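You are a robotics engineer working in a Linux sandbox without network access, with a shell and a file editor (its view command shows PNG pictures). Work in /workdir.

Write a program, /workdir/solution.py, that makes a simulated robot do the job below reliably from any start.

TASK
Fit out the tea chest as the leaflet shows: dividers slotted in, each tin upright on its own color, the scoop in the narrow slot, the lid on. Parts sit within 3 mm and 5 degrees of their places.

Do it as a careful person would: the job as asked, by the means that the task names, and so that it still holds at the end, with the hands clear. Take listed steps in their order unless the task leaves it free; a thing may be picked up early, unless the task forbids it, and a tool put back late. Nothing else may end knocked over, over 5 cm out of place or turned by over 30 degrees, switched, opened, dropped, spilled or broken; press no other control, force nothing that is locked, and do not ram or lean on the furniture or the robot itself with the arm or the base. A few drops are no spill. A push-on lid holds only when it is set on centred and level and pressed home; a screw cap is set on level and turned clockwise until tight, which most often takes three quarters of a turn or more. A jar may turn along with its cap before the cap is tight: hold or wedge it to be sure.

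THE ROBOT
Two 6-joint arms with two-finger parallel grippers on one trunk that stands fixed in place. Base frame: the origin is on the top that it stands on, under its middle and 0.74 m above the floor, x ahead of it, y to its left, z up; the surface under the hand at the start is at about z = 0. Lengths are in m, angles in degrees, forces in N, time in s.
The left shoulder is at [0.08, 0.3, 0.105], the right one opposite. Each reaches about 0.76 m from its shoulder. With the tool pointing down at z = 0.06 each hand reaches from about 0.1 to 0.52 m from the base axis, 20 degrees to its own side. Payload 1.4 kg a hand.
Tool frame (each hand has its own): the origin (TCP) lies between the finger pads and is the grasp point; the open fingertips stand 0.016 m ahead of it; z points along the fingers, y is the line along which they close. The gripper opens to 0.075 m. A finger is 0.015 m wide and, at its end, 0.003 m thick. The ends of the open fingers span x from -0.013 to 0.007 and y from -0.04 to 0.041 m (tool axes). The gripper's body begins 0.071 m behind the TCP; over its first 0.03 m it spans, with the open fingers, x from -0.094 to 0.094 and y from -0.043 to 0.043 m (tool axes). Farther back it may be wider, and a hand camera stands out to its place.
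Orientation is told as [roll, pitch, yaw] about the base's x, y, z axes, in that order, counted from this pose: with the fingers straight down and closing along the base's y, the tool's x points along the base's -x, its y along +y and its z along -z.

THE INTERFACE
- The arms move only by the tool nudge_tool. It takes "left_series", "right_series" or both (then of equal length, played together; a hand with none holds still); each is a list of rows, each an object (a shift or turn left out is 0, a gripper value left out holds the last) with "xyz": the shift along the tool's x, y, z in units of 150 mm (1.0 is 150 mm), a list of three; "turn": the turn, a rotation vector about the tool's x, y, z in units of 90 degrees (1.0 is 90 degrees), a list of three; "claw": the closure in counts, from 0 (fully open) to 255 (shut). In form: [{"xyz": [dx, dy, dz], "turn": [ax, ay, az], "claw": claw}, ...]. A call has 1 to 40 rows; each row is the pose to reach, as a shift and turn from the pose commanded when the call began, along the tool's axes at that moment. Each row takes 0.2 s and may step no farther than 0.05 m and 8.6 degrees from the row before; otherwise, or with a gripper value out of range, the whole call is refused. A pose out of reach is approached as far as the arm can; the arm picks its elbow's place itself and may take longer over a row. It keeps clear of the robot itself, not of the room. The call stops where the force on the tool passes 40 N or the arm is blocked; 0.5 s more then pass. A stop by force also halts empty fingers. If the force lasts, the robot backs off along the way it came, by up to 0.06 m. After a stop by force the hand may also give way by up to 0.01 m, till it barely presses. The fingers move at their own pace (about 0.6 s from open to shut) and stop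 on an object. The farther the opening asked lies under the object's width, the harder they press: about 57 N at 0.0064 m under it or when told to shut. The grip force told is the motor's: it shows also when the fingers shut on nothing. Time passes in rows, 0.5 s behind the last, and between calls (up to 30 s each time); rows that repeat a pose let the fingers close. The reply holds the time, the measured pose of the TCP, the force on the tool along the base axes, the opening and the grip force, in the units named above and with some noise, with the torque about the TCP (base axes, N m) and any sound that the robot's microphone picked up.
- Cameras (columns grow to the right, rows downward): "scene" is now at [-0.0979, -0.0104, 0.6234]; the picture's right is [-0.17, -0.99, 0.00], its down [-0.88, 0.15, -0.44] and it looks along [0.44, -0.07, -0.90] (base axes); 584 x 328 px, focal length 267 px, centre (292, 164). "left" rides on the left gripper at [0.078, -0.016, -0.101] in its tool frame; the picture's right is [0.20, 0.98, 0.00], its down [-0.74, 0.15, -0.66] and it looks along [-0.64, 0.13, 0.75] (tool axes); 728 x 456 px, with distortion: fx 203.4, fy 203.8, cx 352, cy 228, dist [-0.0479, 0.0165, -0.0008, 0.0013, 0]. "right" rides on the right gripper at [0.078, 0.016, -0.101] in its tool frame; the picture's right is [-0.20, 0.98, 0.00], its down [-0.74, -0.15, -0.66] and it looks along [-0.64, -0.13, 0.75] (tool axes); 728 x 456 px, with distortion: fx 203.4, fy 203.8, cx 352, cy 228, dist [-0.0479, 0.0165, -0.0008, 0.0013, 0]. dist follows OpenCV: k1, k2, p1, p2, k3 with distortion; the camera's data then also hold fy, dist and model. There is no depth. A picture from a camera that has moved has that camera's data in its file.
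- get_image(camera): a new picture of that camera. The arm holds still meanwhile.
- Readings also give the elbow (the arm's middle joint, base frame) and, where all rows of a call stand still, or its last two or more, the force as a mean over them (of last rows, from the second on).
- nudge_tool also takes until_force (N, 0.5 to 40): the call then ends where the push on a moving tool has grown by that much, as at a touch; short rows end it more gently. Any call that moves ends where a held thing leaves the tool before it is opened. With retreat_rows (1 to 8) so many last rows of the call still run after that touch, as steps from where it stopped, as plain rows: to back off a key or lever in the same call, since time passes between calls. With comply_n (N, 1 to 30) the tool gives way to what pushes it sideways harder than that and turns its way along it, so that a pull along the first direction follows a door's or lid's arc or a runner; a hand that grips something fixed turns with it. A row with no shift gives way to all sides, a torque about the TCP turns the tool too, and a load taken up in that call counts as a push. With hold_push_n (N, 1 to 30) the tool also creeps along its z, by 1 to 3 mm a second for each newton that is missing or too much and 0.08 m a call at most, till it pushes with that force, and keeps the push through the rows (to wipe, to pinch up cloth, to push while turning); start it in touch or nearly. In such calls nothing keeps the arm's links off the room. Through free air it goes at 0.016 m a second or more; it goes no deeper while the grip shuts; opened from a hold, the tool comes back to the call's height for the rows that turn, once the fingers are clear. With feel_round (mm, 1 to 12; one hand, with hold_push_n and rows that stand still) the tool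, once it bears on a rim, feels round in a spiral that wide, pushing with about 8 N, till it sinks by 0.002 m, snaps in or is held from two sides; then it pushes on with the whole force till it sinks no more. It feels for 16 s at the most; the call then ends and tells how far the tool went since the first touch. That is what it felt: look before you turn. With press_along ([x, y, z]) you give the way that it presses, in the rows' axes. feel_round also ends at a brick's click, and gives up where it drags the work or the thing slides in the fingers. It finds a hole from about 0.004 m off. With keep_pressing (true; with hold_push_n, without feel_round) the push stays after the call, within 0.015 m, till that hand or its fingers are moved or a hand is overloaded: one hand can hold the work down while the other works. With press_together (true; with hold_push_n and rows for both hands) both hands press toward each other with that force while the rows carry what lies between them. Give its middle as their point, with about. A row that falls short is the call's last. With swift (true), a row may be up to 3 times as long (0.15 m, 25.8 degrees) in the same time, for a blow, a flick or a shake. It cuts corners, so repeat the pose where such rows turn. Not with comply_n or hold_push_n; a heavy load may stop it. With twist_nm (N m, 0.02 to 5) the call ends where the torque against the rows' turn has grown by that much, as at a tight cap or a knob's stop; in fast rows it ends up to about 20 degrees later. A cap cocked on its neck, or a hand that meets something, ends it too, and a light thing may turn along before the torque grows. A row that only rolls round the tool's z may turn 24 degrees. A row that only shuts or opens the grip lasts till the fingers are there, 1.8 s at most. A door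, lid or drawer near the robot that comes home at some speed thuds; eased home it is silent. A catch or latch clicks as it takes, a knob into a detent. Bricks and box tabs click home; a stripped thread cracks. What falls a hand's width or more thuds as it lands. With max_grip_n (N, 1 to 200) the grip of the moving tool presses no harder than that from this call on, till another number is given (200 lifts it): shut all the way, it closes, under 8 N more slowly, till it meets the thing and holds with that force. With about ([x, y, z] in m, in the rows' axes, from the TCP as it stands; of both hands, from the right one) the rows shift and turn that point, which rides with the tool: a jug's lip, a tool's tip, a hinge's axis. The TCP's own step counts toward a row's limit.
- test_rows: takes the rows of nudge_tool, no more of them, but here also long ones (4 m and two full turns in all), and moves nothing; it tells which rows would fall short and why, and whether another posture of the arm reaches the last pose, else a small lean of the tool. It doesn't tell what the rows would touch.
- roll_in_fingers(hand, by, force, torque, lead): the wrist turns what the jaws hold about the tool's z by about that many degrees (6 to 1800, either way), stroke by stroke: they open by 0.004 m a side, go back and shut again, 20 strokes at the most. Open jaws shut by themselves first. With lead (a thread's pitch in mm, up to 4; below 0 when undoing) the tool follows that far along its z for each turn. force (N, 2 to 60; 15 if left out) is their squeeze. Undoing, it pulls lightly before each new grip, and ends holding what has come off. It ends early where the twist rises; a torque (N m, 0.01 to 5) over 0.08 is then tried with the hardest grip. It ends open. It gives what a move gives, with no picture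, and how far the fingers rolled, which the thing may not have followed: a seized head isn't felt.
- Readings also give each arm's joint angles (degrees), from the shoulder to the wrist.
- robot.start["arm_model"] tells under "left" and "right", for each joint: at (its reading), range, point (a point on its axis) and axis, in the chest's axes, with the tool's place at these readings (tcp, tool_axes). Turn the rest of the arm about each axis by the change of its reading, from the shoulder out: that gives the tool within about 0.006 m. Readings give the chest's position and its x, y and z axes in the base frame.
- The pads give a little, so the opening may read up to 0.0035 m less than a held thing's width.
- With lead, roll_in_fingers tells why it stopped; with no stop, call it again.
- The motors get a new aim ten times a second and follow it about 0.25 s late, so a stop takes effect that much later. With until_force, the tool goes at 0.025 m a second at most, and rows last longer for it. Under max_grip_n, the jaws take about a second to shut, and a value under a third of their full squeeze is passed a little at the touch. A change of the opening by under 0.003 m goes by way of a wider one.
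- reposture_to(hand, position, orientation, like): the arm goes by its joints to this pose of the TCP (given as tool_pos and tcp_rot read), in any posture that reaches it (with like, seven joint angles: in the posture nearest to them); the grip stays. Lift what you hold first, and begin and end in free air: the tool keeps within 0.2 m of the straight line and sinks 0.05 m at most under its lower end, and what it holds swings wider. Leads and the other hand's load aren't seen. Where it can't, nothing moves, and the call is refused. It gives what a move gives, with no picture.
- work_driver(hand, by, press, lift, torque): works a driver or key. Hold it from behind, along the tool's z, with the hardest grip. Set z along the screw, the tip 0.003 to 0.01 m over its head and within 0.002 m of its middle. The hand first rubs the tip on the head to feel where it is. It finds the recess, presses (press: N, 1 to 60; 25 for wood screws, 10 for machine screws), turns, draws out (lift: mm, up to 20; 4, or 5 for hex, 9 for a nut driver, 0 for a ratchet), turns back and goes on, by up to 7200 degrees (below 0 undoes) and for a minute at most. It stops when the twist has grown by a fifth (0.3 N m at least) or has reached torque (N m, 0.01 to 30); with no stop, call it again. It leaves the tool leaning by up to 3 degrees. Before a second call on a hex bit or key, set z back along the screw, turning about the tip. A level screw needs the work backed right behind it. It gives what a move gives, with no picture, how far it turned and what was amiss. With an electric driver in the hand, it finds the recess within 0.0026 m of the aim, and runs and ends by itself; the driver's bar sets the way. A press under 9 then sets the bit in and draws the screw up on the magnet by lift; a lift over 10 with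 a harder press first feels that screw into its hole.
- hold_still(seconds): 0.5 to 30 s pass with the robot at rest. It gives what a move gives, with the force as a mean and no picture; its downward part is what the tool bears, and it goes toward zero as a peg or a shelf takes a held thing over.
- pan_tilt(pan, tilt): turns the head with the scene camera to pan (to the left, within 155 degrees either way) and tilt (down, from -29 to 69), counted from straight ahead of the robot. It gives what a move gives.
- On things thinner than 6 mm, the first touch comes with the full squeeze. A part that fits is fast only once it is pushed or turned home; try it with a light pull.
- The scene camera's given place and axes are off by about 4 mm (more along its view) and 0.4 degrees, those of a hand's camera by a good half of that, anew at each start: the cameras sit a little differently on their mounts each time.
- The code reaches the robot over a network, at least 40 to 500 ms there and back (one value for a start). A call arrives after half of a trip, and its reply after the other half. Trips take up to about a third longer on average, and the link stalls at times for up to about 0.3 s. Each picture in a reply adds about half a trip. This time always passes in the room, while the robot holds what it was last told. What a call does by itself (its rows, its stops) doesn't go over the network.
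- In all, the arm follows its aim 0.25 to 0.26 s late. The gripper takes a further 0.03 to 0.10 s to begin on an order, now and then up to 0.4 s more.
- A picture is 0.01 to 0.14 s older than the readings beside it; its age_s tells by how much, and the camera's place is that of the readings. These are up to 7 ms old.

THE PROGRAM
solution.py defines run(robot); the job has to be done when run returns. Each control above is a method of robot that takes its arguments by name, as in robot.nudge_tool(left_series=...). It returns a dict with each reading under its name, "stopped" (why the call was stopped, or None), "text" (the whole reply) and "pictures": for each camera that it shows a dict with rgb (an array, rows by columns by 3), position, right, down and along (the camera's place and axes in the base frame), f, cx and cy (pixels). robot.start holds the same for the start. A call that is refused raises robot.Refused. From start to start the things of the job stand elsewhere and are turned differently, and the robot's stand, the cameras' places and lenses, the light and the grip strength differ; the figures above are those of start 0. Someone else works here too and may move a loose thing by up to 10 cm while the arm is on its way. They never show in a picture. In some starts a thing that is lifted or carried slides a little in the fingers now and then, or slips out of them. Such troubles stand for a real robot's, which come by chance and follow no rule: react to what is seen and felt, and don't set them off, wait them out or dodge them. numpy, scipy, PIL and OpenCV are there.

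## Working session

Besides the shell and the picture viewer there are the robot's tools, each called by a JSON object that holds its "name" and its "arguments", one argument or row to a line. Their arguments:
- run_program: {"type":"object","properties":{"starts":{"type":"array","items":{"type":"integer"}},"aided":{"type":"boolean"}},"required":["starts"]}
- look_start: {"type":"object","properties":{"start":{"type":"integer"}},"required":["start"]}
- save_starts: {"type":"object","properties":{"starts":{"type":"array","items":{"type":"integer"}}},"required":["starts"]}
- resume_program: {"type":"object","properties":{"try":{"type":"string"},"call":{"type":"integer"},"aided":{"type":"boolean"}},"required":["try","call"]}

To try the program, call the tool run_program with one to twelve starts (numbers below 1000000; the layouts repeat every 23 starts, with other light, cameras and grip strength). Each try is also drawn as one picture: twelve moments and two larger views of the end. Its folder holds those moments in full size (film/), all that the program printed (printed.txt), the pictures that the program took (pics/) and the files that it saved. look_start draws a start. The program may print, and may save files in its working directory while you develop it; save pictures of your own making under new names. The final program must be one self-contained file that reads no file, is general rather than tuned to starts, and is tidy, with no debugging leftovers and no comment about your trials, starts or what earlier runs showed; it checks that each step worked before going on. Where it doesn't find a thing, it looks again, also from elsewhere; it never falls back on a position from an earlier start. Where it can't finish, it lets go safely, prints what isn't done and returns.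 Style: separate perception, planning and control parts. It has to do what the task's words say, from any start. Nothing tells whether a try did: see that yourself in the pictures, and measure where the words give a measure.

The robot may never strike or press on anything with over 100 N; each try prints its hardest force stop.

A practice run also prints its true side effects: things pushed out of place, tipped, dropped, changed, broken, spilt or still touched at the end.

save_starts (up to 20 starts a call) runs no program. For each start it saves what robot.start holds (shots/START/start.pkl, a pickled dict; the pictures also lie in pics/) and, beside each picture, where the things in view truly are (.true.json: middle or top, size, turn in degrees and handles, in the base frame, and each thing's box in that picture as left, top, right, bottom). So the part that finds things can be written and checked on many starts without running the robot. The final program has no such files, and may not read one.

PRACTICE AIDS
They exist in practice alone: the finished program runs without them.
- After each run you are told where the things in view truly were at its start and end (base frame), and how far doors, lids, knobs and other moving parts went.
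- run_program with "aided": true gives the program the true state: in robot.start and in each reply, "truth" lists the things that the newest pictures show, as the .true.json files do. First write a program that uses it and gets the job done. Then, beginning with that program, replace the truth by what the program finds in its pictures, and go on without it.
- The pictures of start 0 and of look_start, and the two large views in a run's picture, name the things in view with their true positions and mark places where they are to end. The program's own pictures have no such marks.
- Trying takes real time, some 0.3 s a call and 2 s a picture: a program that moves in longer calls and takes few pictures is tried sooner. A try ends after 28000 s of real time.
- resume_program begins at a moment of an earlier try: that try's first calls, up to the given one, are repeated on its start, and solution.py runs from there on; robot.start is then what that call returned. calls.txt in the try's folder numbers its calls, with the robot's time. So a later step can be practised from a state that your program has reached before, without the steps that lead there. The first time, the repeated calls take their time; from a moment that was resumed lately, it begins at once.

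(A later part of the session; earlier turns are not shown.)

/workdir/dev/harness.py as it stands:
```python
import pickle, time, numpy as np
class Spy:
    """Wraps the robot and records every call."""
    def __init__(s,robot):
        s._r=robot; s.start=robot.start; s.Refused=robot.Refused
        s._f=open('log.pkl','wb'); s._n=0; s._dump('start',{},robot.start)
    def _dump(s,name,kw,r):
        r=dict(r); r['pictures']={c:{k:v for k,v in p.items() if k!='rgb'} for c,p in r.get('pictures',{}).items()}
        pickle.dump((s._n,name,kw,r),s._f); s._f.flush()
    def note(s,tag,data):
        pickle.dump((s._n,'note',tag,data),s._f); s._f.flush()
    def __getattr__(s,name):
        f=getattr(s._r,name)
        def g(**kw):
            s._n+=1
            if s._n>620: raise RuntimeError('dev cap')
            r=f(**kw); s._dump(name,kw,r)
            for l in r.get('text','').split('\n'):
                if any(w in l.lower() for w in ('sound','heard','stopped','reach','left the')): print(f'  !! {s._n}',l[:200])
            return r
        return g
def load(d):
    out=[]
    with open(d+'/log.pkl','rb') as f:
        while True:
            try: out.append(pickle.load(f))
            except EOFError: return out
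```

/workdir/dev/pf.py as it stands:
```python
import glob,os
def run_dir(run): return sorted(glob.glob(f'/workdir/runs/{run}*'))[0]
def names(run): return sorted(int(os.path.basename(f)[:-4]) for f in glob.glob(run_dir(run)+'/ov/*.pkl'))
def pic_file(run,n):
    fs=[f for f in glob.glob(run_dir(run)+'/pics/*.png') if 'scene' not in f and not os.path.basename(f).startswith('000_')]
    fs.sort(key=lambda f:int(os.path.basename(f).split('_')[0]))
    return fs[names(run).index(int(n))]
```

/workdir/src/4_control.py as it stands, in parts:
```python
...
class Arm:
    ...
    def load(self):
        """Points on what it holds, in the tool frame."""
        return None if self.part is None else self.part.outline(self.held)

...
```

```bash
cd /workdir; nproc; cat /tmp/plan_old.txt; cut -c1-190 runs/038_start87/trace.txt | grep -v "^    \[" | head -120
```

```text
2
 0 R  0.1 | R  1.4 | R  1.9 | L  1.1 | R  1.3 | R  1.2 | R  1.0 | R  1.1 | L* 3.7 | R  3.6 | R  0.1
 1 L  0.0 | L  1.4 | L  1.4 | L  1.0 | L  1.2 | L  1.3 | L  1.2 | L  1.1 | L* 8.7 | L  2.7 | R* 7.0
 2 R  0.1 | R  1.6 | R  1.6 | L* 4.7 | R  1.1 | R  1.0 | R  0.9 | R  1.3 | R  2.3 | R* 6.8 | R  0.5
 3 R  0.3 | R  1.5 | R  1.5 | R  1.0 | R  1.3 | R  1.0 | R  0.8 | R  2.8 | L* 3.6 | R  2.9 | R  0.5
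 4 L  0.5 | L  3.6 | L  6.3 | L  1.1 | L* 5.9 | L  1.0 | L  2.3 | L  1.2 | L  1.2 | L  2.5 | R  6.6
 5 R  0.2 | R  1.5 | R  1.6 | R  1.3 | L  1.2 | L  1.2 | L  1.1 | L  1.1 | L  2.3 | L* 5.4 | R  0.3
 6 R  0.1 | R  1.4 | R  1.4 | R  0.9 | L* 4.0 | R  1.2 | R  1.1 | R  1.5 | L  2.3 | L* 6.8 | R  0.7
 7 L  0.2 | L  1.6 | L  1.6 | L  1.2 | L  1.0 | L  1.1 | L  1.0 | L  1.9 | L  1.2 | L  2.5 | R  3.5
 8 R  0.1 | R  1.5 | R  1.5 | R  1.2 | L  1.0 | L  1.2 | L  1.0 | L  1.2 | L  1.2 | L* 8.6 | R  0.1
 9 L  0.3 | L  1.7 | L  1.5 | L  1.2 | L  1.0 | L  1.1 | L* 8.2 | L  1.1 | L  0.9 | L  2.6 | R  6.6
10 R  0.5 | R  2.1 | R  2.1 | L  1.3 | L  2.0 | L  1.1 | L  1.0 | L  1.1 | L  1.0 | L  2.7 | R  1.3
11 R  0.2 | R  1.7 | R  2.2 | L  0.8 | L  1.3 | L  1.8 | L  1.2 | L  1.4 | L  2.7 | L  5.2 | R  0.5
12 L  0.3 | L  2.3 | L  1.8 | L  0.9 | L* 5.1 | L  1.0 | L  1.1 | L  1.1 | L  1.6 | L* 6.2 | L  3.4
13 R  0.2 | R  1.4 | R  1.4 | R  0.9 | L* 3.7 | R  1.2 | L* 8.4 | R  4.3 | R  1.1 | R  2.6 | R  0.1
14 R  0.1 | R  1.5 | R  1.5 | R  0.9 | R  2.0 | R  1.5 | R  1.0 | R  1.1 | R  1.3 | R  2.7 | R  0.6
15 R  0.1 | R  1.5 | R  1.5 | R  0.9 | L* 3.9 | L* 5.8 | R  0.9 | R  1.1 | R  1.8 | L* 5.3 | R  0.5
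16 L  4.5 | R  6.5 | L  7.3 | L  1.0 | L  2.3 | L  4.0 | L  1.1 | L  1.1 | L  1.1 | L  2.6 | R  4.1
17 R  0.2 | R  1.5 | R  1.5 | L  1.0 | L  1.2 | L  1.2 | L  1.2 | L  1.6 | R  1.0 | L* 5.6 | R  0.1
18 R  0.3 | L  3.2 | L  3.1 | R  1.2 | L  2.4 | L  1.8 | L  1.8 | L  1.6 | L  1.4 | L  6.5 | R  0.6
19 R  0.1 | R  1.5 | R  1.5 | L* 3.6 | R  1.0 | R  2.1 | L  5.1 | R  0.9 | L* 6.3 | R  2.6 | R  0.1
20 R  0.2 | R  1.5 | R  1.6 | R  0.8 | L* 6.6 | R  2.0 | R  0.8 | R  1.6 | R  4.2 | R  3.4 | R  3.9
21 R  0.3 | R  2.6 | R  1.7 | L  0.9 | L  0.9 | L  0.8 | L  1.7 | L  1.2 | L  1.4 | L  2.6 | R  0.5
22 R  0.0 | R  1.5 | R  1.6 | R  1.2 | R* 5.1 | R  4.2 | R  1.0 | R  1.1 | R  1.1 | R  2.6 | R  0.2
  find 006 {'che': np.float64(1.61), 'lid': np.float64(1.7), 'div': np.float64(1.49), 'blu': np.float64(1.19), 'gre': np.float64(1.46), 'red': np.float64(1.57), 'bla': np.float64(1.5), 'pur'
== long divider
  plan long divider -1  0.33
  width 0.0042 held vs plan [ 0.  -0.1  0.6] [ 0.  -0.3  0.4] [ 47. -14. 135.  50.  -7. -39.]
  plan long divider -1  0.03
  seat [ 46.  42.  65.  63.  -6. -29.]
   line [-3.65 -1.27  7.07] [-0.56  5.64  0.38] top 15.6 chest [365.9  35.1] -99.3
   line [-5.86 -0.83  7.9 ] [-0.07  6.03 -0.22] top 16.9 chest [366.6  35. ] -98.3
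   near end [-0.5  0.4 29. ] [-0.2  6.1 -0.1]
   sink 30 [0.03 1.74 6.32] [ 0.22  0.82 -0.67] top 7.6 chest [365.9  35.1] -97.6
   line [-4.72 -1.48  6.6 ] [-0.9   5.55  0.53] top 15.0 chest [367.   36.2] -97.8
   line [-6.58 -1.51  8.7 ] [-0.16  5.86  0.01] top 17.5 chest [367.2  35.6] -97.4
   near end [-0.1  0.7 31.9] [-0.3  6.3 -0.3]
     MOVED 1
   sink 30 [-0.26  0.95  4.45] [ 0.52  2.71 -0.27] top 8.5 chest [365.5  36.4] -97.5
   line [-5.33 -0.96  6.29] [-0.71  5.37  0.26] top 14.4 chest [365.9  37. ] -97.9
   near end [-0.5 -0.1 29.1] [-0.   6.  -0.3]
   sink 30 [0.56 1.78 5.33] [ 0.41  0.78 -0.8 ] top 6.5 chest [364.7  37. ] -97.6
   line [-5.56 -1.96  5.74] [-0.88  5.35  0.33] top 13.8 chest [365.8  37.8] -98.1
   line [-5.67 -0.02  8.71] [0.05 6.02 0.1 ] top 17.7 chest [365.6  37.5] -98.0
   near end [-0.2  0.2 28.6] [-0.3  6.2 -0.1]
   sink 30 [0.57 1.21 5.87] [ 0.08  0.36 -0.45] top 6.4 chest [364.4  37.7] -98.0
   line [-5.26 -1.89  6.88] [-0.84  5.41  0.39] top 15.0 chest [365.3  38.3] -98.3
   line [-6.69 -0.02  8.13] [-0.26  6.1   0.22] top 17.3 chest [365.2  38. ] -98.4
   near end [-0.1  0.1 29. ] [-0.2  6.1 -0.4]
     MOVED 1
   sink 30 [-0.28  1.9   5.67] [ 0.39  2.2  -0.9 ] top 9.0 chest [363.9  38. ] -98.1
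  SETBACK the long divider doesn't go in
  !! 76 stopped in row 7 (right hand): the force on the tool changed by as much as was asked; the commanded pose now lies on the row's line, as far along as the tool got
   touch: stopped in row 7 (right hand): the force on the tool changed by as much as was asked; the commanded pose now lies on the row's line, as far along as the tool got
  plan long divider -1  0.3
      free vs standing [0.1 0.8 0.2] [ 1.3 -0.1  0. ]
      free vs standing [0.6 0.7 1.4] [ 1.4 -0.5 -0.1]
      free vs standing [-0.3 -0.6  4.7] [ 0.4 -0.4 -0.1]
  width 0.004 held vs plan [ 1.1 -0.6 -0.3] [-0.2 -0.   0.3] [-29.  -0. 128.  41.   0.   0.]
  plan long divider -1  0.05
  seat [ 45.  45.  62.  63.  -7. -36.]
     MOVED 1
   line [-5.18 -1.14  8.74] [-0.71  5.89  0.2 ] top 17.6 chest [365.   38.5] -98.6
   near end [-0.8  0.9 28.9] [-0.   6.5 -0.1]
   sink 30 [0.01 1.62 3.61] [ 0.46  0.43 -0.29] top 4.3 chest [363.5  38.3] -98.6
   line [-4.53 -1.78  6.92] [-0.75  5.43  0.4 ] top 15.1 chest [364.6  38.7] -98.9
   line [-5.87 -0.84  7.84] [ 0.08  5.99 -0.04] top 16.8 chest [364.5  38.6] -98.7
   near end [-0.7  0.8 29.3] [-0.1  6.2 -0.1]
   sink 30 [0.11 1.35 3.67] [ 0.36  0.33 -0.1 ] top 4.2 chest [363.4  38.4] -98.7
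   line [-4.37 -2.13  6.87] [-0.58  5.33  0.27] top 14.9 chest [364.4  39.1] -98.9
   line [-5.62  0.03  8.63] [-0.01  5.84  0.12] top 17.4 chest [364.2  38.9] -98.8
   near end [-0.8  0.6 28. ] [ 0.   6.4 -0.2]
   sink 30 [0.15 1.64 3.16] [ 0.28  0.64 -0.3 ] top 4.1 chest [363.1  38.4] -98.7
   line [-4.84 -2.25  6.41] [-0.57  5.54  0.37] top 14.7 chest [364.3  39.3] -99.0
   line [-5.65 -0.58  7.59] [-0.22  6.    0.21] top 16.6 chest [364.2  38.8] -99.0
   near end [-0.7  0.7 28.8] [-0.   6.3 -0.1]
   sink 30 [-0.01  1.54  3.55] [ 0.63  0.35 -0.2 ] top 4.1 chest [362.9  38.8] -98.9
   line [-4.42 -2.07  5.83] [-1.1   5.44  0.31] top 14.0 chest [364.   39.2] -99.2
   line [-6.31 -1.06  8.09] [-0.05  5.86  0.12] top 16.9 chest [363.9  38.9] -99.1
   near end [-0.6  0.7 29.9] [ 0.1  6.2 -0.1]
   sink 30 [-0.14  0.76  2.04] [0.22 0.3  0.03] top 2.5 chest [363.1  38.5] -99.2
   sink 12 [ 0.06  0.06 -1.21] [0.02 0.14 0.15] top -1.0 chest [363.1  38.8] -99.2
   sink 2 [-0.07  0.13 -0.66] [0.07 0.17 0.16] top -0.4 chest [362.9  38.9] -99.3
  PLACED [ 0.16 -0.28  0.04] [-0.23  0.    0.09]
== first short divider
  plan first short divider 1  2.81
  width 0.004 held vs plan [-1.6  0.3 -2.3] [ 0.1  0.2 -0.1] [-77.  53.  50.  66.   4.  20.]
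  plan first short divider 1  1.12
  seat [-33.  36.  80.  53.  -5. -23.]
   line [-3.51 -0.25 13.1 ] [0.05 8.72 0.12] top 21.8 chest [359.8  29.2] -104.0
   line [-5.58  0.58  7.65] [ 0.21  9.27 -0.19] top 16.9 chest [360.1  29.8] -104.0
   near end [-4.2  7.4 35.5] [-0.3  9.4  1.6]
   line [-3.08  2.03 12.31] [-0.04  8.57  0.14] top 20.9 chest [364.9  29. ] -105.2
   line [-3.86  1.68 10.41] [-0.17  8.8  -0.  ] top 19.2 chest [364.9  29.5] -105.1
   line [-6.53  0.81  8.99] [-0.12  8.8   0.09] top 17.8 chest [365.5  29.2] -105.0
   near end [-4.1  7.2 36. ] [-0.2  9.3  1.5]
   line [-3.74  0.63 11.45] [0.   8.63 0.04] top 20.1 chest [371.4  28. ] -106.3
   line [-4.33  2.18 10.31] [-0.06  8.87  0.19] top 19.2 chest [371.3  27.9] -106.4
   line [-5.08  1.05  8.46] [-0.18  8.72  0.21] top 17.2 chest [371.6  28.1] -106.4
   near end [-4.1  8.4 35.6] [-0.1  9.4  1.3]
   line [ 0.49  0.4  10.6 ] [-0.33  7.67  0.08] top 18.3 chest [376.9  26.8] -107.4
   line [-1.42  1.11  9.64] [-0.31  7.86  0.15] top 17.5 chest [377.2  26.5] -107.4
   line [-0.78 -0.81  8.82] [-0.2   8.18 -0.04] top 17.0 chest [377.3  26.7] -107.4
   line [-2.79 -0.02  9.67] [-0.1   8.34  0.05] top 18.0 chest [377.2  26.6] -107.4
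   line [-3.73 -0.05  8.36] [-0.13  8.62 -0.01] top 17.0 chest [377.2  26.8] -107.4
   near end [-4.6  8.  32.7] [0.1 9.7 1.4]
   line [14.63 -3.01  8.91] [-0.92  4.61  0.03] top 13.6 chest [382.5  25.3] -108.2
   line [10.47 -2.38  8.06] [-0.89  5.57 -0.01] top 13.7 chest [382.8  25.1] -108.2
   line [ 8.98 -3.09  7.44] [-1.22  5.94 -0.01] top 13.4 chest [382.7  25.2] -108.1
   line [ 8.43 -3.24  6.51] [-0.58  5.99 -0.05] top 12.5 chest [382.6  25. ] -108.0
   line [ 7.59 -3.87  7.02] [-0.59  5.9   0.04] top 13.0 chest [382.6  25.2] -108.0
   near end [18.7  4.1 36.4] [-0.6  5.7  0.5]
  SETBACK the first short divider doesn't go in
  plan first short divider 1  0.87
      free vs standing [-2.1 -0.6  3.2] [-0.2  0.1 -0. ]
      free vs standing [-0.7 -0.5  1. ] [-0.6  0.1  0. ]
      free vs standing [ 0.7 -1.3  3. ] [-0.7  0.1 -0.1]
  width 0.004 held vs plan [ 2.1  1.2 -0.6] [-0.6 -0.  -0.1] [-58.   9. 118.  41.   1.   1.]
  plan first short divider 1  0.14
  seat [-35.  43.  66.  59.  -3. -16.]
   line [14.83 -4.02 -5.05] [-0.81  5.1  -0.05] top 0.1 chest [382.2  25.6] -108.2
   line [ 8.81 -4.04 -3.31] [-0.62  6.37 -0.2 ] top 3.1 chest [382.7  25.4] -108.2
   line [11.05 -5.02 -4.27] [-0.97  5.71 -0.05] top 1.5 chest [382.5  25.5] -108.2
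   line [ 9.66 -6.73 -3.84] [-1.44  6.13 -0.16] top 2.4 chest [382.7  26.1] -108.2
     MOVED 1
   line [ 7.77 -5.54 -4.28] [-1.    5.07 -0.05] top 0.8 chest [382.9  26.3] -108.1
  !! 246 stopped in row 3 (left hand): the force on the tool passed its limit at 47 N (the readings are from after the stop); the commanded pose is now the measured one
  SETBACK the left arm was stopped: stopped in row 3 (left hand): the force on the tool passed its limit at 47 N (the readings are from after the stop); the commanded pose is now the measure
  plan first short divider 1  0.09
  seat [-34.  45.  63.  62.  -2. -16.]
     MOVED 1
  !! 252 stopped in row 5 (left hand): the force on the tool passed its limit at 53 N (the readings are from after the stop); the commanded pose is now the measured one
  SETBACK the left arm was stopped: stopped in row 5 (left hand): the force on the tool passed its limit at 53 N (the readings are from after the stop); the commanded pose is now the measure
  plan first short divider 1 relay 25.3
     MOVED 1
  plan first short divider 1  1.11
      free vs standing [-0.6 -0.3  2.5] [0.1 0.2 0. ]
      free vs standing [-1.1 -0.4  2.7] [0.1 0.6 0. ]
      free vs standing [ 0.2 -0.5  3.6] [ 0.4  0.1 -0. ]
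  width 0.004 held vs plan [ 1.4  0.8 -0.5] [ 0.3 -0.2 -0.1] [-54.   6. 121.  52. -12. -83.]
  plan first short divider 1  0.24
  seat [-35.  43.  66.  60.  -4. -16.]
     MOVED 1
   line [14.02 -4.91 -6.47] [-1.16 -0.15  0.12] top -6.3 chest [382.9  26.9] -108.4
```

```bash
cd /workdir; cat dev/t36.py; grep -n "" runs/038_start87/trace.txt | sed -n '20,50p' | cut -c1-170; grep -n "first short" runs/038_start87/trace.txt | head -12 | cut -c1-170
```

```text
from lib import *
run=sys.argv[1]; name=sys.argv[2]; a,b=int(sys.argv[3]),int(sys.argv[4])
L=load(run_dir(run))
for n,nm,kw,r in L:
    if a<=n<=b and nm!='note' and 'truth' in r:
        T=r['truth']; T=T['things'] if isinstance(T,dict) else T
        ch=[t for t in T if t['name']=='tea chest']
        for t in T:
            if t['name']==name:
                s=''
                if ch: s=(carry(inverse(upright(*ch[0]['centre'][:2],0,ch[0]['yaw']*DEG)),t['centre'])*1000).round(1), round((t['yaw']-ch[0]['yaw']+180)%360-180,1)
                print(n,nm,t['centre'],t['yaw'],t.get('foot_top_z'),{k:v for k,v in t.items() if k not in('name','centre','yaw','foot_top_z','box','size','handles')},s, ch and (ch[0]['centre'],ch[0]['yaw']))
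20:   line [-3.65 -1.27  7.07] [-0.56  5.64  0.38] top 15.6 chest [365.9  35.1] -99.3
21:    [027] held 0.77 n 75 | 0.78 n 74 [-0.1  0.1  0. ] [-0.   0.4  0. ] | 0.78 n 74 [-0.3  0.   0.4] [-0.   0.5  0. ]
22:    [027] chest r0 sup 0.90 n 746 d [0.5 0.2 2.2] [ 0.2 -0.4  0.1]
23:   line [-5.86 -0.83  7.9 ] [-0.07  6.03 -0.22] top 16.9 chest [366.6  35. ] -98.3
24:    [029] held 0.76 n 73 | 0.78 n 74 [ 0.2  0.  -0.1] [-0.  0.  0.] | 0.88 n 77 [ 0.   0.1 -0.6] [-0.  -0.2  0. ]
25:    [029] chest r0 sup 0.89 n 732 d [1.8 1.  1.5] [ 0.2 -0.5 -0.2]
26:   near end [-0.5  0.4 29. ] [-0.2  6.1 -0.1]
27:    [031] held 0.83 n 76 | 0.80 n 76 [ 0.1  0.1 -0.1] [-0.  -0.5  0. ] | 0.87 n 78 [-0.   0.1 -0.4] [-0.  -0.8  0.1]
28:    [031] chest r0 sup 0.90 n 748 d [-0.2 -2.1  0.2] [-0.5 -0.4  0.4]
29:   sink 30 [0.03 1.74 6.32] [ 0.22  0.82 -0.67] top 7.6 chest [365.9  35.1] -97.6
30:    [033] held 0.72 n 73 | 0.77 n 76 [0.1 0.  0. ] [-0.  -0.6  0. ] | 0.76 n 75 [0.3 0.  0.4] [-0.  -0.3  0. ]
31:    [033] chest r0 sup 0.90 n 785 d [ 0.  -0.9  1.3] [-0.4 -0.1  0.1]
32:    [035] held 0.79 n 76 | 0.76 n 74 [-0.2  0.1  0. ] [-0.  -0.2  0.1] | 0.76 n 74 [-0.3  0.   0.3] [-0.  -0.2  0. ]
33:    [035] chest r0 sup 0.90 n 747 d [-0.9  1.8  1.9] [ 0.4 -0.1 -0.3]
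34:   line [-4.72 -1.48  6.6 ] [-0.9   5.55  0.53] top 15.0 chest [367.   36.2] -97.8
35:    [037] held 0.78 n 76 | 0.78 n 76 [-0.1  0.1  0. ] [-0.  -0.2  0.1] | 0.77 n 75 [-0.3  0.   0.4] [-0.  -0.1  0. ]
36:    [037] chest r0 sup 0.89 n 729 d [0.7 0.5 1.6] [ 0.2 -0.2  0.1]
37:   line [-6.58 -1.51  8.7 ] [-0.16  5.86  0.01] top 17.5 chest [367.2  35.6] -97.4
38:    [039] held 0.73 n 73 | 0.76 n 75 [ 0.1  0.  -0. ] [-0.  -0.5  0. ] | 0.76 n 75 [0.3 0.  0.2] [-0.  -0.3  0. ]
39:    [039] chest r0 sup 0.89 n 729 d [1.6 0.3 0.4] [ 0.2 -0.4 -0.1]
40:   near end [-0.1  0.7 31.9] [-0.3  6.3 -0.3]
41:    [041] held 0.32 n 30 | 0.76 n 76 [-0.1  0.1  0. ] [-0.  -2.3  0.1] | 0.81 n 79 [-0.9  0.   1.5] [-0.  -1.4  0. ]
42:     MOVED 1
43:    [041] chest r0 sup 0.89 n 750 d [-0.7 -2.2  0.1] [-0.6 -0.3  0.2]
44:   sink 30 [-0.26  0.95  4.45] [ 0.52  2.71 -0.27] top 8.5 chest [365.5  36.4] -97.5
45:    [043] held 0.81 n 77 | 0.83 n 78 [ 0.2  0.  -0.1] [-0.   0.2  0. ] | 0.83 n 78 [ 0.2  0.  -0.2] [0.  0.2 0. ]
46:    [043] chest r0 sup 0.89 n 819 d [ 0.8 -0.5  0.9] [-0.6 -0.2  0.1]
47:    [045] held 0.78 n 77 | 0.77 n 76 [ 0.   0.  -0.1] [0.  0.4 0. ] | 0.78 n 77 [ 0.1  0.  -0.3] [0.  0.3 0. ]
48:    [045] chest r0 sup 0.91 n 767 d [-0.7  0.9  2. ] [ 0.2  0.  -0.1]
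49:   line [-5.33 -0.96  6.29] [-0.71  5.37  0.26] top 14.4 chest [365.9  37. ] -97.9
50:    [047] held 0.86 n 79 | 0.86 n 79 [ 0.1  0.  -0.1] [-0.   0.3  0. ] | 0.86 n 79 [ 0.1  0.  -0.1] [-0.   0.3  0. ]
180:== first short divider
181:  plan first short divider 1  2.81
184:    [150] first short divider within sup 0.84 n 150 [-0.09 -0.02  0.05] [-0.1 -0.   0. ]
186:    [152] first short divider within sup 0.88 n 151 [-0.11 -0.03  0.08] [-0.1  0.  -0. ]
188:    [155] first short divider within sup 0.89 n 59 [-0.79  0.43  0.11] [0.1 0.  0.4]
190:  plan first short divider 1  1.12
280:  SETBACK the first short divider doesn't go in
282:  plan first short divider 1  0.87
283:    [225] first short divider r0 sup 0.91 n 157 d [0.3 1.5 3.3] [-0.3  0.1  0.1]
285:    [227] first short divider r0 sup 0.80 n 143 d [-1.  -0.5  1. ] [-0.6  0.1  0. ]
287:    [230] first short divider r0 sup 0.75 n 55 d [-1.7  0.8  3. ] [-0.7  0.1  0.1]
290:  plan first short divider 1  0.14
```

View /workdir/runs/038_start87/film.png

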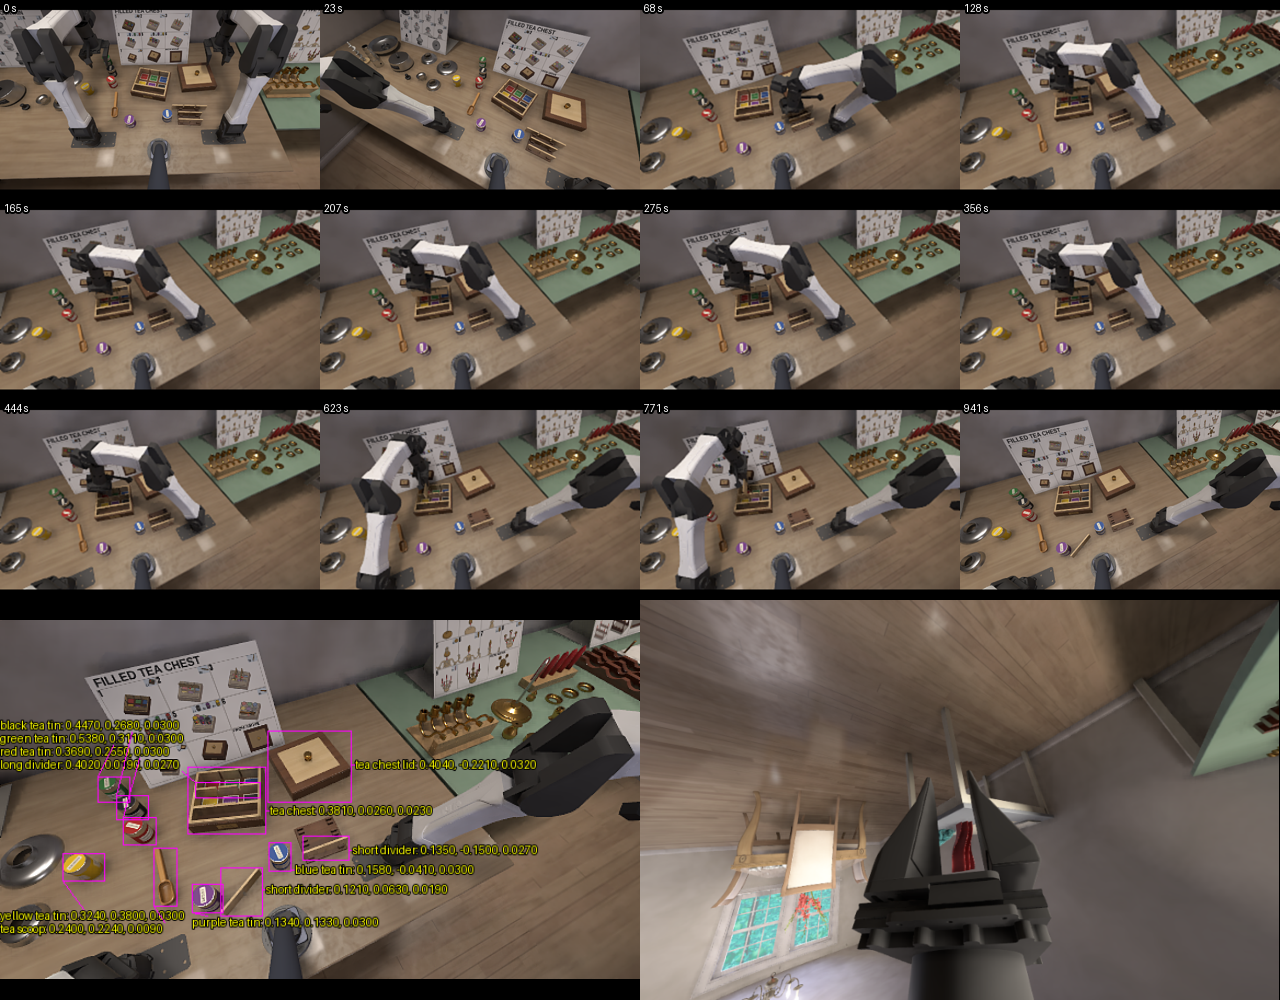

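```bash
cd /workdir/dev; cat /tmp/bash_jobs.1000/5dcd665e17cc/stdout | tail -n +13; sed -n '190,215p' ../runs/038_start87/trace.txt | cut -c1-170; python3 t36.py 038_start87 "short divider" 160 176 | grep -v "0.027\]" | cut -c1-220;  python3 t36.py 038_start87 "leaflet" 0 10 | head -3
```

```text
<  0 R  0.1 | R  1.4 | R  1.9 | L  1.1 | R  1.3 | R  1.2 | R  1.0 | R  1.1 | L* 3.7 | R  3.6 | R  0.1
>  0 R  0.1 | R  1.5 | R  4.2 | L  1.1 | R  1.3 | R  1.4 | R  1.0 | R  1.1 | L* 3.7 | R  3.6 | R  0.1
<  1 L  0.0 | L  1.4 | L  1.4 | L  1.0 | L  1.2 | L  1.3 | L  1.2 | L  1.1 | L* 8.7 | L  2.7 | R* 7.0
>  1 L  0.0 | L  1.4 | L  1.4 | L  1.0 | L  1.2 | L  2.5 | L  1.2 | L  1.1 | L* 8.7 | L  2.7 | R* 7.0
<  3 R  0.3 | R  1.5 | R  1.5 | R  1.0 | R  1.3 | R  1.0 | R  0.8 | R  2.8 | L* 3.6 | R  2.9 | R  0.5
>  3 R  0.3 | R  1.5 | R  1.6 | R  1.0 | R  1.3 | R  1.1 | R  0.8 | R  2.8 | L* 3.6 | R  2.9 | R  0.5
<  4 L  0.5 | L  3.6 | L  6.3 | L  1.1 | L* 5.9 | L  1.0 | L  2.3 | L  1.2 | L  1.2 | L  2.5 | R  6.6
>  4 L  0.5 | L  3.6 | L  6.3 | L  1.1 | L* 5.9 | L  1.0 | L  2.3 | L  1.3 | L  1.2 | L  2.5 | R  6.6
<  5 R  0.2 | R  1.5 | R  1.6 | R  1.3 | L  1.2 | L  1.2 | L  1.1 | L  1.1 | L  2.3 | L* 5.4 | R  0.3
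>  5 R  0.2 | R  1.5 | R  3.8 | R  1.3 | L  1.2 | L  1.2 | L  1.1 | L  1.1 | L  2.3 | L* 6.0 | R  0.3
<  8 R  0.1 | R  1.5 | R  1.5 | R  1.2 | L  1.0 | L  1.2 | L  1.0 | L  1.2 | L  1.2 | L* 8.6 | R  0.1
>  8 R  0.1 | R  1.5 | R  2.6 | R  1.2 | L  1.0 | L  1.2 | L  1.0 | L  1.2 | L  1.3 | FAIL   | R  0.1
<  9 L  0.3 | L  1.7 | L  1.5 | L  1.2 | L  1.0 | L  1.1 | L* 8.2 | L  1.1 | L  0.9 | L  2.6 | R  6.6
>  9 L  0.3 | L  1.7 | L  1.5 | L  1.2 | L  1.0 | L  1.3 | L* 8.2 | L  1.1 | L  0.9 | L  2.6 | R  6.6
< 11 R  0.2 | R  1.7 | R  2.2 | L  0.8 | L  1.3 | L  1.8 | L  1.2 | L  1.4 | L  2.7 | L  5.2 | R  0.5
> 11 R  0.2 | R  1.7 | R  2.2 | L  0.8 | L  2.7 | L  1.8 | L  1.2 | L  1.4 | L  2.7 | L  5.2 | R  0.5
< 13 R  0.2 | R  1.4 | R  1.4 | R  0.9 | L* 3.7 | R  1.2 | L* 8.4 | R  4.3 | R  1.1 | R  2.6 | R  0.1
> 13 R  0.2 | R  1.4 | R  1.4 | R  0.9 | L* 3.7 | R  1.2 | L* 8.4 | R  4.3 | R  1.1 | R  7.4 | R  0.1
< 14 R  0.1 | R  1.5 | R  1.5 | R  0.9 | R  2.0 | R  1.5 | R  1.0 | R  1.1 | R  1.3 | R  2.7 | R  0.6
> 14 R  0.1 | R  1.5 | R  1.5 | R  0.9 | R  2.0 | R  3.5 | R  1.0 | R  1.1 | R  1.3 | R  2.7 | R  0.6
< 15 R  0.1 | R  1.5 | R  1.5 | R  0.9 | L* 3.9 | L* 5.8 | R  0.9 | R  1.1 | R  1.8 | L* 5.3 | R  0.5
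> 15 R  0.3 | R  1.5 | R  1.5 | R  0.9 | L* 3.9 | L* 5.8 | R  0.9 | R  1.1 | R  3.1 | L* 6.9 | R  0.5
< 16 L  4.5 | R  6.5 | L  7.3 | L  1.0 | L  2.3 | L  4.0 | L  1.1 | L  1.1 | L  1.1 | L  2.6 | R  4.1
> 16 L  4.5 | R  6.5 | L  7.3 | L  1.0 | L  2.3 | R*10.9 | L  1.1 | L  1.1 | L  1.1 | L  2.6 | R  4.1
< 17 R  0.2 | R  1.5 | R  1.5 | L  1.0 | L  1.2 | L  1.2 | L  1.2 | L  1.6 | R  1.0 | L* 5.6 | R  0.1
> 17 R  0.2 | R  1.5 | R  2.9 | L  1.0 | L  1.2 | L  1.2 | L  1.2 | L  1.6 | R  1.0 | L* 5.6 | R  0.1
< 18 R  0.3 | L  3.2 | L  3.1 | R  1.2 | L  2.4 | L  1.8 | L  1.8 | L  1.6 | L  1.4 | L  6.5 | R  0.6
> 18 R  0.3 | L  3.2 | L  4.4 | R  1.2 | L  2.4 | L  1.8 | L  1.8 | L  1.6 | L  1.4 | L  6.5 | R  0.6
< 19 R  0.1 | R  1.5 | R  1.5 | L* 3.6 | R  1.0 | R  2.1 | L  5.1 | R  0.9 | L* 6.3 | R  2.6 | R  0.1
> 19 R  0.8 | R  1.5 | R  1.5 | L* 3.6 | R  1.0 | R  2.1 | L  5.1 | R  0.9 | L* 6.3 | R  2.6 | R  0.1
< 20 R  0.2 | R  1.5 | R  1.6 | R  0.8 | L* 6.6 | R  2.0 | R  0.8 | R  1.6 | R  4.2 | R  3.4 | R  3.9
> 20 R  1.0 | R  1.6 | R  1.6 | R  0.8 | L* 6.7 | R  4.0 | R  0.8 | R  1.9 | R  9.2 | R  5.2 | R  3.9
< 21 R  0.3 | R  2.6 | R  1.7 | L  0.9 | L  0.9 | L  0.8 | L  1.7 | L  1.2 | L  1.4 | L  2.6 | R  0.5
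> 21 R  0.3 | R  2.6 | R  1.7 | L  0.9 | L  0.9 | L  0.8 | L  1.7 | L  1.2 | L  1.4 | L  3.3 | R  0.5
< 22 R  0.0 | R  1.5 | R  1.6 | R  1.2 | R* 5.1 | R  4.2 | R  1.0 | R  1.1 | R  1.1 | R  2.6 | R  0.2
> 22 R  0.0 | R  1.5 | R  1.6 | R  1.2 | R* 5.1 | L* 9.6 | R  1.0 | R  1.1 | R  1.1 | R  2.6 | R  0.2

 0 R  0.1 | R  1.5 | R  4.2 | L  1.1 | R  1.3 | R  1.4 | R  1.0 | R  1.1 | L* 3.7 | R  3.6 | R  0.1
 1 L  0.0 | L  1.4 | L  1.4 | L  1.0 | L  1.2 | L  2.5 | L  1.2 | L  1.1 | L* 8.7 | L  2.7 | R* 7.0
 2 R  0.1 | R  1.6 | R  1.6 | L* 4.7 | R  1.1 | R  1.0 | R  0.9 | R  1.3 | R  2.3 | R* 6.8 | R  0.5
 3 R  0.3 | R  1.5 | R  1.6 | R  1.0 | R  1.3 | R  1.1 | R  0.8 | R  2.8 | L* 3.6 | R  2.9 | R  0.5
 4 L  0.5 | L  3.6 | L  6.3 | L  1.1 | L* 5.9 | L  1.0 | L  2.3 | L  1.3 | L  1.2 | L  2.5 | R  6.6
 5 R  0.2 | R  1.5 | R  3.8 | R  1.3 | L  1.2 | L  1.2 | L  1.1 | L  1.1 | L  2.3 | L* 6.0 | R  0.3
 6 R  0.1 | R  1.4 | R  1.4 | R  0.9 | L* 4.0 | R  1.2 | R  1.1 | R  1.5 | L  2.3 | L* 6.8 | R  0.7
 7 L  0.2 | L  1.6 | L  1.6 | L  1.2 | L  1.0 | L  1.1 | L  1.0 | L  1.9 | L  1.2 | L  2.5 | R  3.5
 8 R  0.1 | R  1.5 | R  2.6 | R  1.2 | L  1.0 | L  1.2 | L  1.0 | L  1.2 | L  1.3 | FAIL   | R  0.1
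 9 L  0.3 | L  1.7 | L  1.5 | L  1.2 | L  1.0 | L  1.3 | L* 8.2 | L  1.1 | L  0.9 | L  2.6 | R  6.6
10 R  0.5 | R  2.1 | R  2.1 | L  1.3 | L  2.0 | L  1.1 | L  1.0 | L  1.1 | L  1.0 | L  2.7 | R  1.3
11 R  0.2 | R  1.7 | R  2.2 | L  0.8 | L  2.7 | L  1.8 | L  1.2 | L  1.4 | L  2.7 | L  5.2 | R  0.5
12 L  0.3 | L  2.3 | L  1.8 | L  0.9 | L* 5.1 | L  1.0 | L  1.1 | L  1.1 | L  1.6 | L* 6.2 | L  3.4
13 R  0.2 | R  1.4 | R  1.4 | R  0.9 | L* 3.7 | R  1.2 | L* 8.4 | R  4.3 | R  1.1 | R  7.4 | R  0.1
14 R  0.1 | R  1.5 | R  1.5 | R  0.9 | R  2.0 | R  3.5 | R  1.0 | R  1.1 | R  1.3 | R  2.7 | R  0.6
15 R  0.3 | R  1.5 | R  1.5 | R  0.9 | L* 3.9 | L* 5.8 | R  0.9 | R  1.1 | R  3.1 | L* 6.9 | R  0.5
16 L  4.5 | R  6.5 | L  7.3 | L  1.0 | L  2.3 | R*10.9 | L  1.1 | L  1.1 | L  1.1 | L  2.6 | R  4.1
17 R  0.2 | R  1.5 | R  2.9 | L  1.0 | L  1.2 | L  1.2 | L  1.2 | L  1.6 | R  1.0 | L* 5.6 | R  0.1
18 R  0.3 | L  3.2 | L  4.4 | R  1.2 | L  2.4 | L  1.8 | L  1.8 | L  1.6 | L  1.4 | L  6.5 | R  0.6
19 R  0.8 | R  1.5 | R  1.5 | L* 3.6 | R  1.0 | R  2.1 | L  5.1 | R  0.9 | L* 6.3 | R  2.6 | R  0.1
20 R  1.0 | R  1.6 | R  1.6 | R  0.8 | L* 6.7 | R  4.0 | R  0.8 | R  1.9 | R  9.2 | R  5.2 | R  3.9
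21 R  0.3 | R  2.6 | R  1.7 | L  0.9 | L  0.9 | L  0.8 | L  1.7 | L  1.2 | L  1.4 | L  3.3 | R  0.5
22 R  0.0 | R  1.5 | R  1.6 | R  1.2 | R* 5.1 | L* 9.6 | R  1.0 | R  1.1 | R  1.1 | R  2.6 | R  0.2
  plan first short divider 1  1.12
  seat [-33.  36.  80.  53.  -5. -23.]
    [158] held 0.90 n 64 | 0.90 n 64 [-0. -0.  0.] [-0.  -0.1 -0. ] | 0.89 n 63 [-0.1 -0.  -0.1] [-0.  -0.2 -0. ]
    [158] chest r0 sup 0.12 n 132 d [ 3.2 -1.8 -1.3] [-3.7  0.   0.1]
    [158] chest r0.04 sup 0.83 n 795 d [ 5.4 -6.4 -1.1] [-1.   0.8 -7.7]
    [160] held 0.90 n 64 | 0.89 n 63 [-0. -0.  0.] [ 0.  -0.2 -0. ] | 0.89 n 63 [-0.1 -0.  -0. ] [ 0.  -0.3 -0. ]
    [160] chest r0 sup 0.79 n 788 d [ 0.2 -0.4 -0.8] [-0.3  0.1 -0. ]
    [162] held 0.89 n 63 | 0.89 n 63 [-0.1 -0.   0. ] [-0.  -0.2 -0. ] | 0.89 n 63 [-0.1 -0.   0. ] [ 0.  -0.3 -0. ]
    [162] chest r0 sup 0.75 n 851 d [-0.3 -1.2 -2.7] [-0.3 -0.  -0. ]
   line [-3.51 -0.25 13.1 ] [0.05 8.72 0.12] top 21.8 chest [359.8  29.2] -104.0
    [164] held 0.90 n 64 | 0.90 n 64 [-0.1 -0.   0. ] [-0.  -0.2 -0. ] | 0.90 n 64 [-0.1 -0.   0.1] [ 0.  -0.3 -0. ]
    [164] chest r0 sup 0.75 n 843 d [-0.  -0.4 -1.3] [-0.1 -0.1  0. ]
   line [-5.58  0.58  7.65] [ 0.21  9.27 -0.19] top 16.9 chest [360.1  29.8] -104.0
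    [166] held 0.89 n 63 | 0.90 n 64 [-0.1 -0.   0. ] [-0.  -0.3 -0. ] | 0.89 n 63 [-0.3 -0.  -0.1] [-0.  -0.5 -0. ]
    [166] chest r0 sup 0.44 n 391 d [ 0.5  3.2 -1.4] [ 1.7  0.5 -0.7]
    [166] chest r0.01 sup 0.76 n 816 d [ 0.5  4.7 -1.7] [-0.   0.  -1.4]
   near end [-4.2  7.4 35.5] [-0.3  9.4  1.6]
    [168] held 0.82 n 58 | 0.84 n 59 [-0.1 -0.   0. ] [-0.  -0.2 -0. ] | 0.85 n 60 [-0.2 -0.  -0.1] [-0.  -0.4 -0. ]
    [168] chest r0 sup 0.80 n 767 d [ 0.7  0.2 -0.2] [-0.   0.2 -0.1]
    [170] held 0.82 n 58 | 0.88 n 62 [-0.1 -0.   0. ] [ 0.  -0.2 -0. ] | 0.86 n 61 [-0.1 -0.   0. ] [ 0.  -0.3 -0. ]
    [170] chest r0 sup 0.75 n 841 d [-1.1 -0.8 -1.7] [-0.4 -0.2  0.1]
   line [-3.08  2.03 12.31] [-0.04  8.57  0.14] top 20.9 chest [364.9  29. ] -105.2
    [172] held 0.88 n 62 | 0.86 n 61 [-0.1 -0.   0. ] [-0.  -0.2 -0. ] | 0.88 n 62 [-0.2 -0.  -0.1] [ 0.  -0.4 -0. ]
    [172] chest r0 sup 0.75 n 842 d [-0.2 -0.5 -1.2] [-0.2 -0.1  0. ]
   line [-3.86  1.68 10.41] [-0.17  8.8  -0.  ] top 19.2 chest [364.9  29.5] -105.1
    [174] held 0.90 n 64 | 0.90 n 64 [-0.1 -0.   0. ] [-0.  -0.2 -0. ] | 0.90 n 64 [-0.1 -0.   0. ] [ 0.  -0.3 -0. ]
160 get_image [0.39, 0.057, 0.087] -13.0 [0.067, 0.106] {'tilt': 0} (array([-29.9,  22.9,  87. ]), 90.0) ([0.361, 0.033, 0.023], -103.0)
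161 nudge_tool [0.389, 0.055, 0.083] -13.0 [0.056, 0.11] {'tilt': 8} (array([-27.7,  22.3,  83. ]), 90.0) ([0.361, 0.033, 0.023], -103.0)
162 get_image [0.389, 0.055, 0.083] -13.0 [0.056, 0.11] {'tilt': 8} (array([-27.7,  22.3,  83. ]), 90.0) ([0.361, 0.033, 0.023], -103.0)
163 nudge_tool [0.387, 0.056, 0.078] -13.0 [0.05, 0.106] {'tilt': 9} (array([-28.3,  20.2,  78. ]), 90.0) ([0.361, 0.033, 0.023], -103.0)
164 get_image [0.387, 0.056, 0.078] -13.0 [0.05, 0.106] {'tilt': 9} (array([-28.3,  20.2,  78. ]), 90.0) ([0.361, 0.033, 0.023], -103.0)
165 nudge_tool [0.396, 0.059, 0.071] -12.0 [0.043, 0.099] {'tilt': 9} (array([-34.4,  22.3,  71. ]), 92.0) ([0.366, 0.031, 0.023], -104.0)
166 get_image [0.396, 0.059, 0.071] -12.0 [0.043, 0.099] {'tilt': 9} (array([-34.4,  22.3,  71. ]), 92.0) ([0.366, 0.031, 0.023], -104.0)
167 nudge_tool [0.397, 0.057, 0.079] -14.0 [0.06, 0.098] {'tilt': 0} (array([-32.7,  23.8,  79. ]), 90.0) ([0.366, 0.031, 0.023], -104.0)
168 get_image [0.397, 0.057, 0.079] -14.0 [0.06, 0.099] {'tilt': 0} (array([-32.7,  23.8,  79. ]), 90.0) ([0.366, 0.031, 0.023], -104.0)
169 nudge_tool [0.395, 0.055, 0.082] -14.0 [0.055, 0.11] {'tilt': 8} (array([-30.3,  22.3,  82. ]), 90.0) ([0.366, 0.031, 0.023], -104.0)
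170 get_image [0.395, 0.055, 0.082] -14.0 [0.055, 0.11] {'tilt': 8} (array([-30.3,  22.3,  82. ]), 90.0) ([0.366, 0.031, 0.023], -104.0)
171 nudge_tool [0.394, 0.055, 0.081] -14.0 [0.053, 0.108] {'tilt': 8} (array([-30.1,  21.4,  81. ]), 90.0) ([0.366, 0.031, 0.023], -104.0)
172 get_image [0.394, 0.055, 0.081] -14.0 [0.053, 0.108] {'tilt': 8} (array([-30.1,  21.4,  81. ]), 90.0) ([0.366, 0.031, 0.023], -104.0)
173 nudge_tool [0.391, 0.055, 0.079] -14.0 [0.052, 0.106] {'tilt': 8} (array([-29.3,  18.5,  79. ]), 90.0) ([0.366, 0.031, 0.023], -104.0)
174 get_image [0.391, 0.055, 0.079] -14.0 [0.052, 0.106] {'tilt': 8} (array([-29.3,  18.5,  79. ]), 90.0) ([0.366, 0.031, 0.023], -104.0)
175 nudge_tool [0.402, 0.057, 0.072] -14.0 [0.044, 0.099] {'tilt': 9} (array([-34.5,  22.4,  72. ]), 92.0) ([0.371, 0.03, 0.023], -106.0)
176 get_image [0.402, 0.057, 0.071] -14.0 [0.044, 0.099] {'tilt': 9} (array([-34.5,  22.4,  71. ]), 92.0) ([0.371, 0.03, 0.023], -106.0)
2 nudge_tool [0.619, 0.02, 0.133] -90.0 [0.0, 0.265] {'tilt': 0} (array([-43.6, 255.7, 133. ]), 13.0) ([0.36, 0.035, 0.023], -103.0)
3 reposture_to [0.619, 0.02, 0.133] -90.0 [0.0, 0.265] {'tilt': 0} (array([-43.6, 255.7, 133. ]), 13.0) ([0.36, 0.035, 0.023], -103.0)
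```

```bash
cd /workdir/dev; cat ov.py; python3 ov.py 038_start87 164,166,174,176 2 0.5; python3 - <<'EOF'
from lib import *
L=load(run_dir('038_start87'))
for n,nm,kw,r in L:
    if nm=='nudge_tool' and 159<=n<=177: print(n,len(kw['left_series']),r['left_tool_pos'],r['left_tcp_rot'],r['left_contact_force'],r['left_torque'],r['left_joint angles'], r['time_s'])
EOF
```

```text
import sys,glob,cv2,numpy as np
d=sys.argv[1]; names=sys.argv[2].split(','); cols=int(sys.argv[3]) if len(sys.argv)>3 else 2; sc=float(sys.argv[4]) if len(sys.argv)>4 else .6
crop=[int(x) for x in sys.argv[5].split(',')] if len(sys.argv)>5 else None
ims=[]
for n in names:
    im=cv2.imread(glob.glob(f'/workdir/runs/{d}*/ov/{int(n):03d}.jpg')[0])
    if crop: im=im[crop[1]:crop[3],crop[0]:crop[2]].copy(); cv2.putText(im,n,(4,20),0,.7,(0,255,255),2)
    ims.append(cv2.resize(im,None,fx=sc,fy=sc,interpolation=cv2.INTER_AREA))
while len(ims)%cols: ims.append(ims[0]*0)
cv2.imwrite('/workdir/view/a.png',np.vstack([np.hstack(ims[i:i+cols]) for i in range(0,len(ims),cols)]))
159 9 [0.4081, 0.0542, 0.0966] [-0.5, -11.8, -14.5] [6.1, -5.9, 1.1] [0.07, 0.0, 0.06] [34.6, 34.1, 0.0, 65.7, 68.9, 93.6, 19.7] 490.4
161 10 [0.408, 0.0522, 0.0904] [-0.5, -2.8, -14.6] [3.4, -3.0, 2.5] [0.08, 0.0, 0.04] [33.7, 45.2, 0.0, 49.0, 82.9, 90.5, 19.1] 494.3
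163 8 [0.4062, 0.0534, 0.0853] [-0.4, -2.4, -14.9] [8.5, -5.7, 2.1] [0.03, 0.01, 0.04] [33.7, 45.0, 0.0, 50.7, 82.0, 90.4, 18.8] 497.9
165 40 [0.415, 0.0556, 0.0782] [-0.6, -2.3, -14.4] [3.7, -2.0, 2.9] [0.04, 0.06, -0.06] [32.8, 46.8, 0.0, 49.2, 81.6, 90.2, 18.3] 507.8
167 9 [0.4146, 0.0528, 0.0892] [-0.4, -11.6, -15.9] [8.2, -5.3, 2.5] [-0.04, 0.13, 0.04] [34.3, 36.0, 0.0, 64.4, 68.5, 93.2, 18.0] 512.1
169 9 [0.4136, 0.0521, 0.0891] [-0.6, -2.9, -15.9] [-9.4, 5.7, -3.0] [0.06, -0.08, 0.04] [33.4, 47.1, 0.0, 46.0, 84.0, 90.3, 17.5] 515.9
171 8 [0.4126, 0.0523, 0.0874] [-0.7, -2.7, -16.0] [-10.4, 4.9, -3.0] [0.02, -0.07, 0.04] [33.4, 46.8, 0.0, 47.0, 83.4, 90.1, 17.4] 519.5
173 8 [0.4103, 0.0518, 0.086] [-0.7, -2.7, -15.9] [-9.0, 4.7, -2.6] [0.01, -0.05, 0.02] [33.6, 46.1, 0.0, 48.5, 82.6, 90.2, 17.7] 523.0
175 40 [0.4209, 0.0525, 0.0779] [-0.6, -2.4, -16.0] [1.4, -1.3, 2.3] [0.01, 0.05, -0.03] [32.8, 49.5, 0.0, 44.4, 83.7, 90.2, 16.9] 533.0
177 9 [0.4194, 0.0502, 0.0903] [-0.5, -11.5, -17.4] [3.7, -2.8, 0.5] [-0.03, 0.09, 0.04] [34.3, 37.7, 0.0, 61.4, 69.8, 92.8, 16.5] 537.1
```

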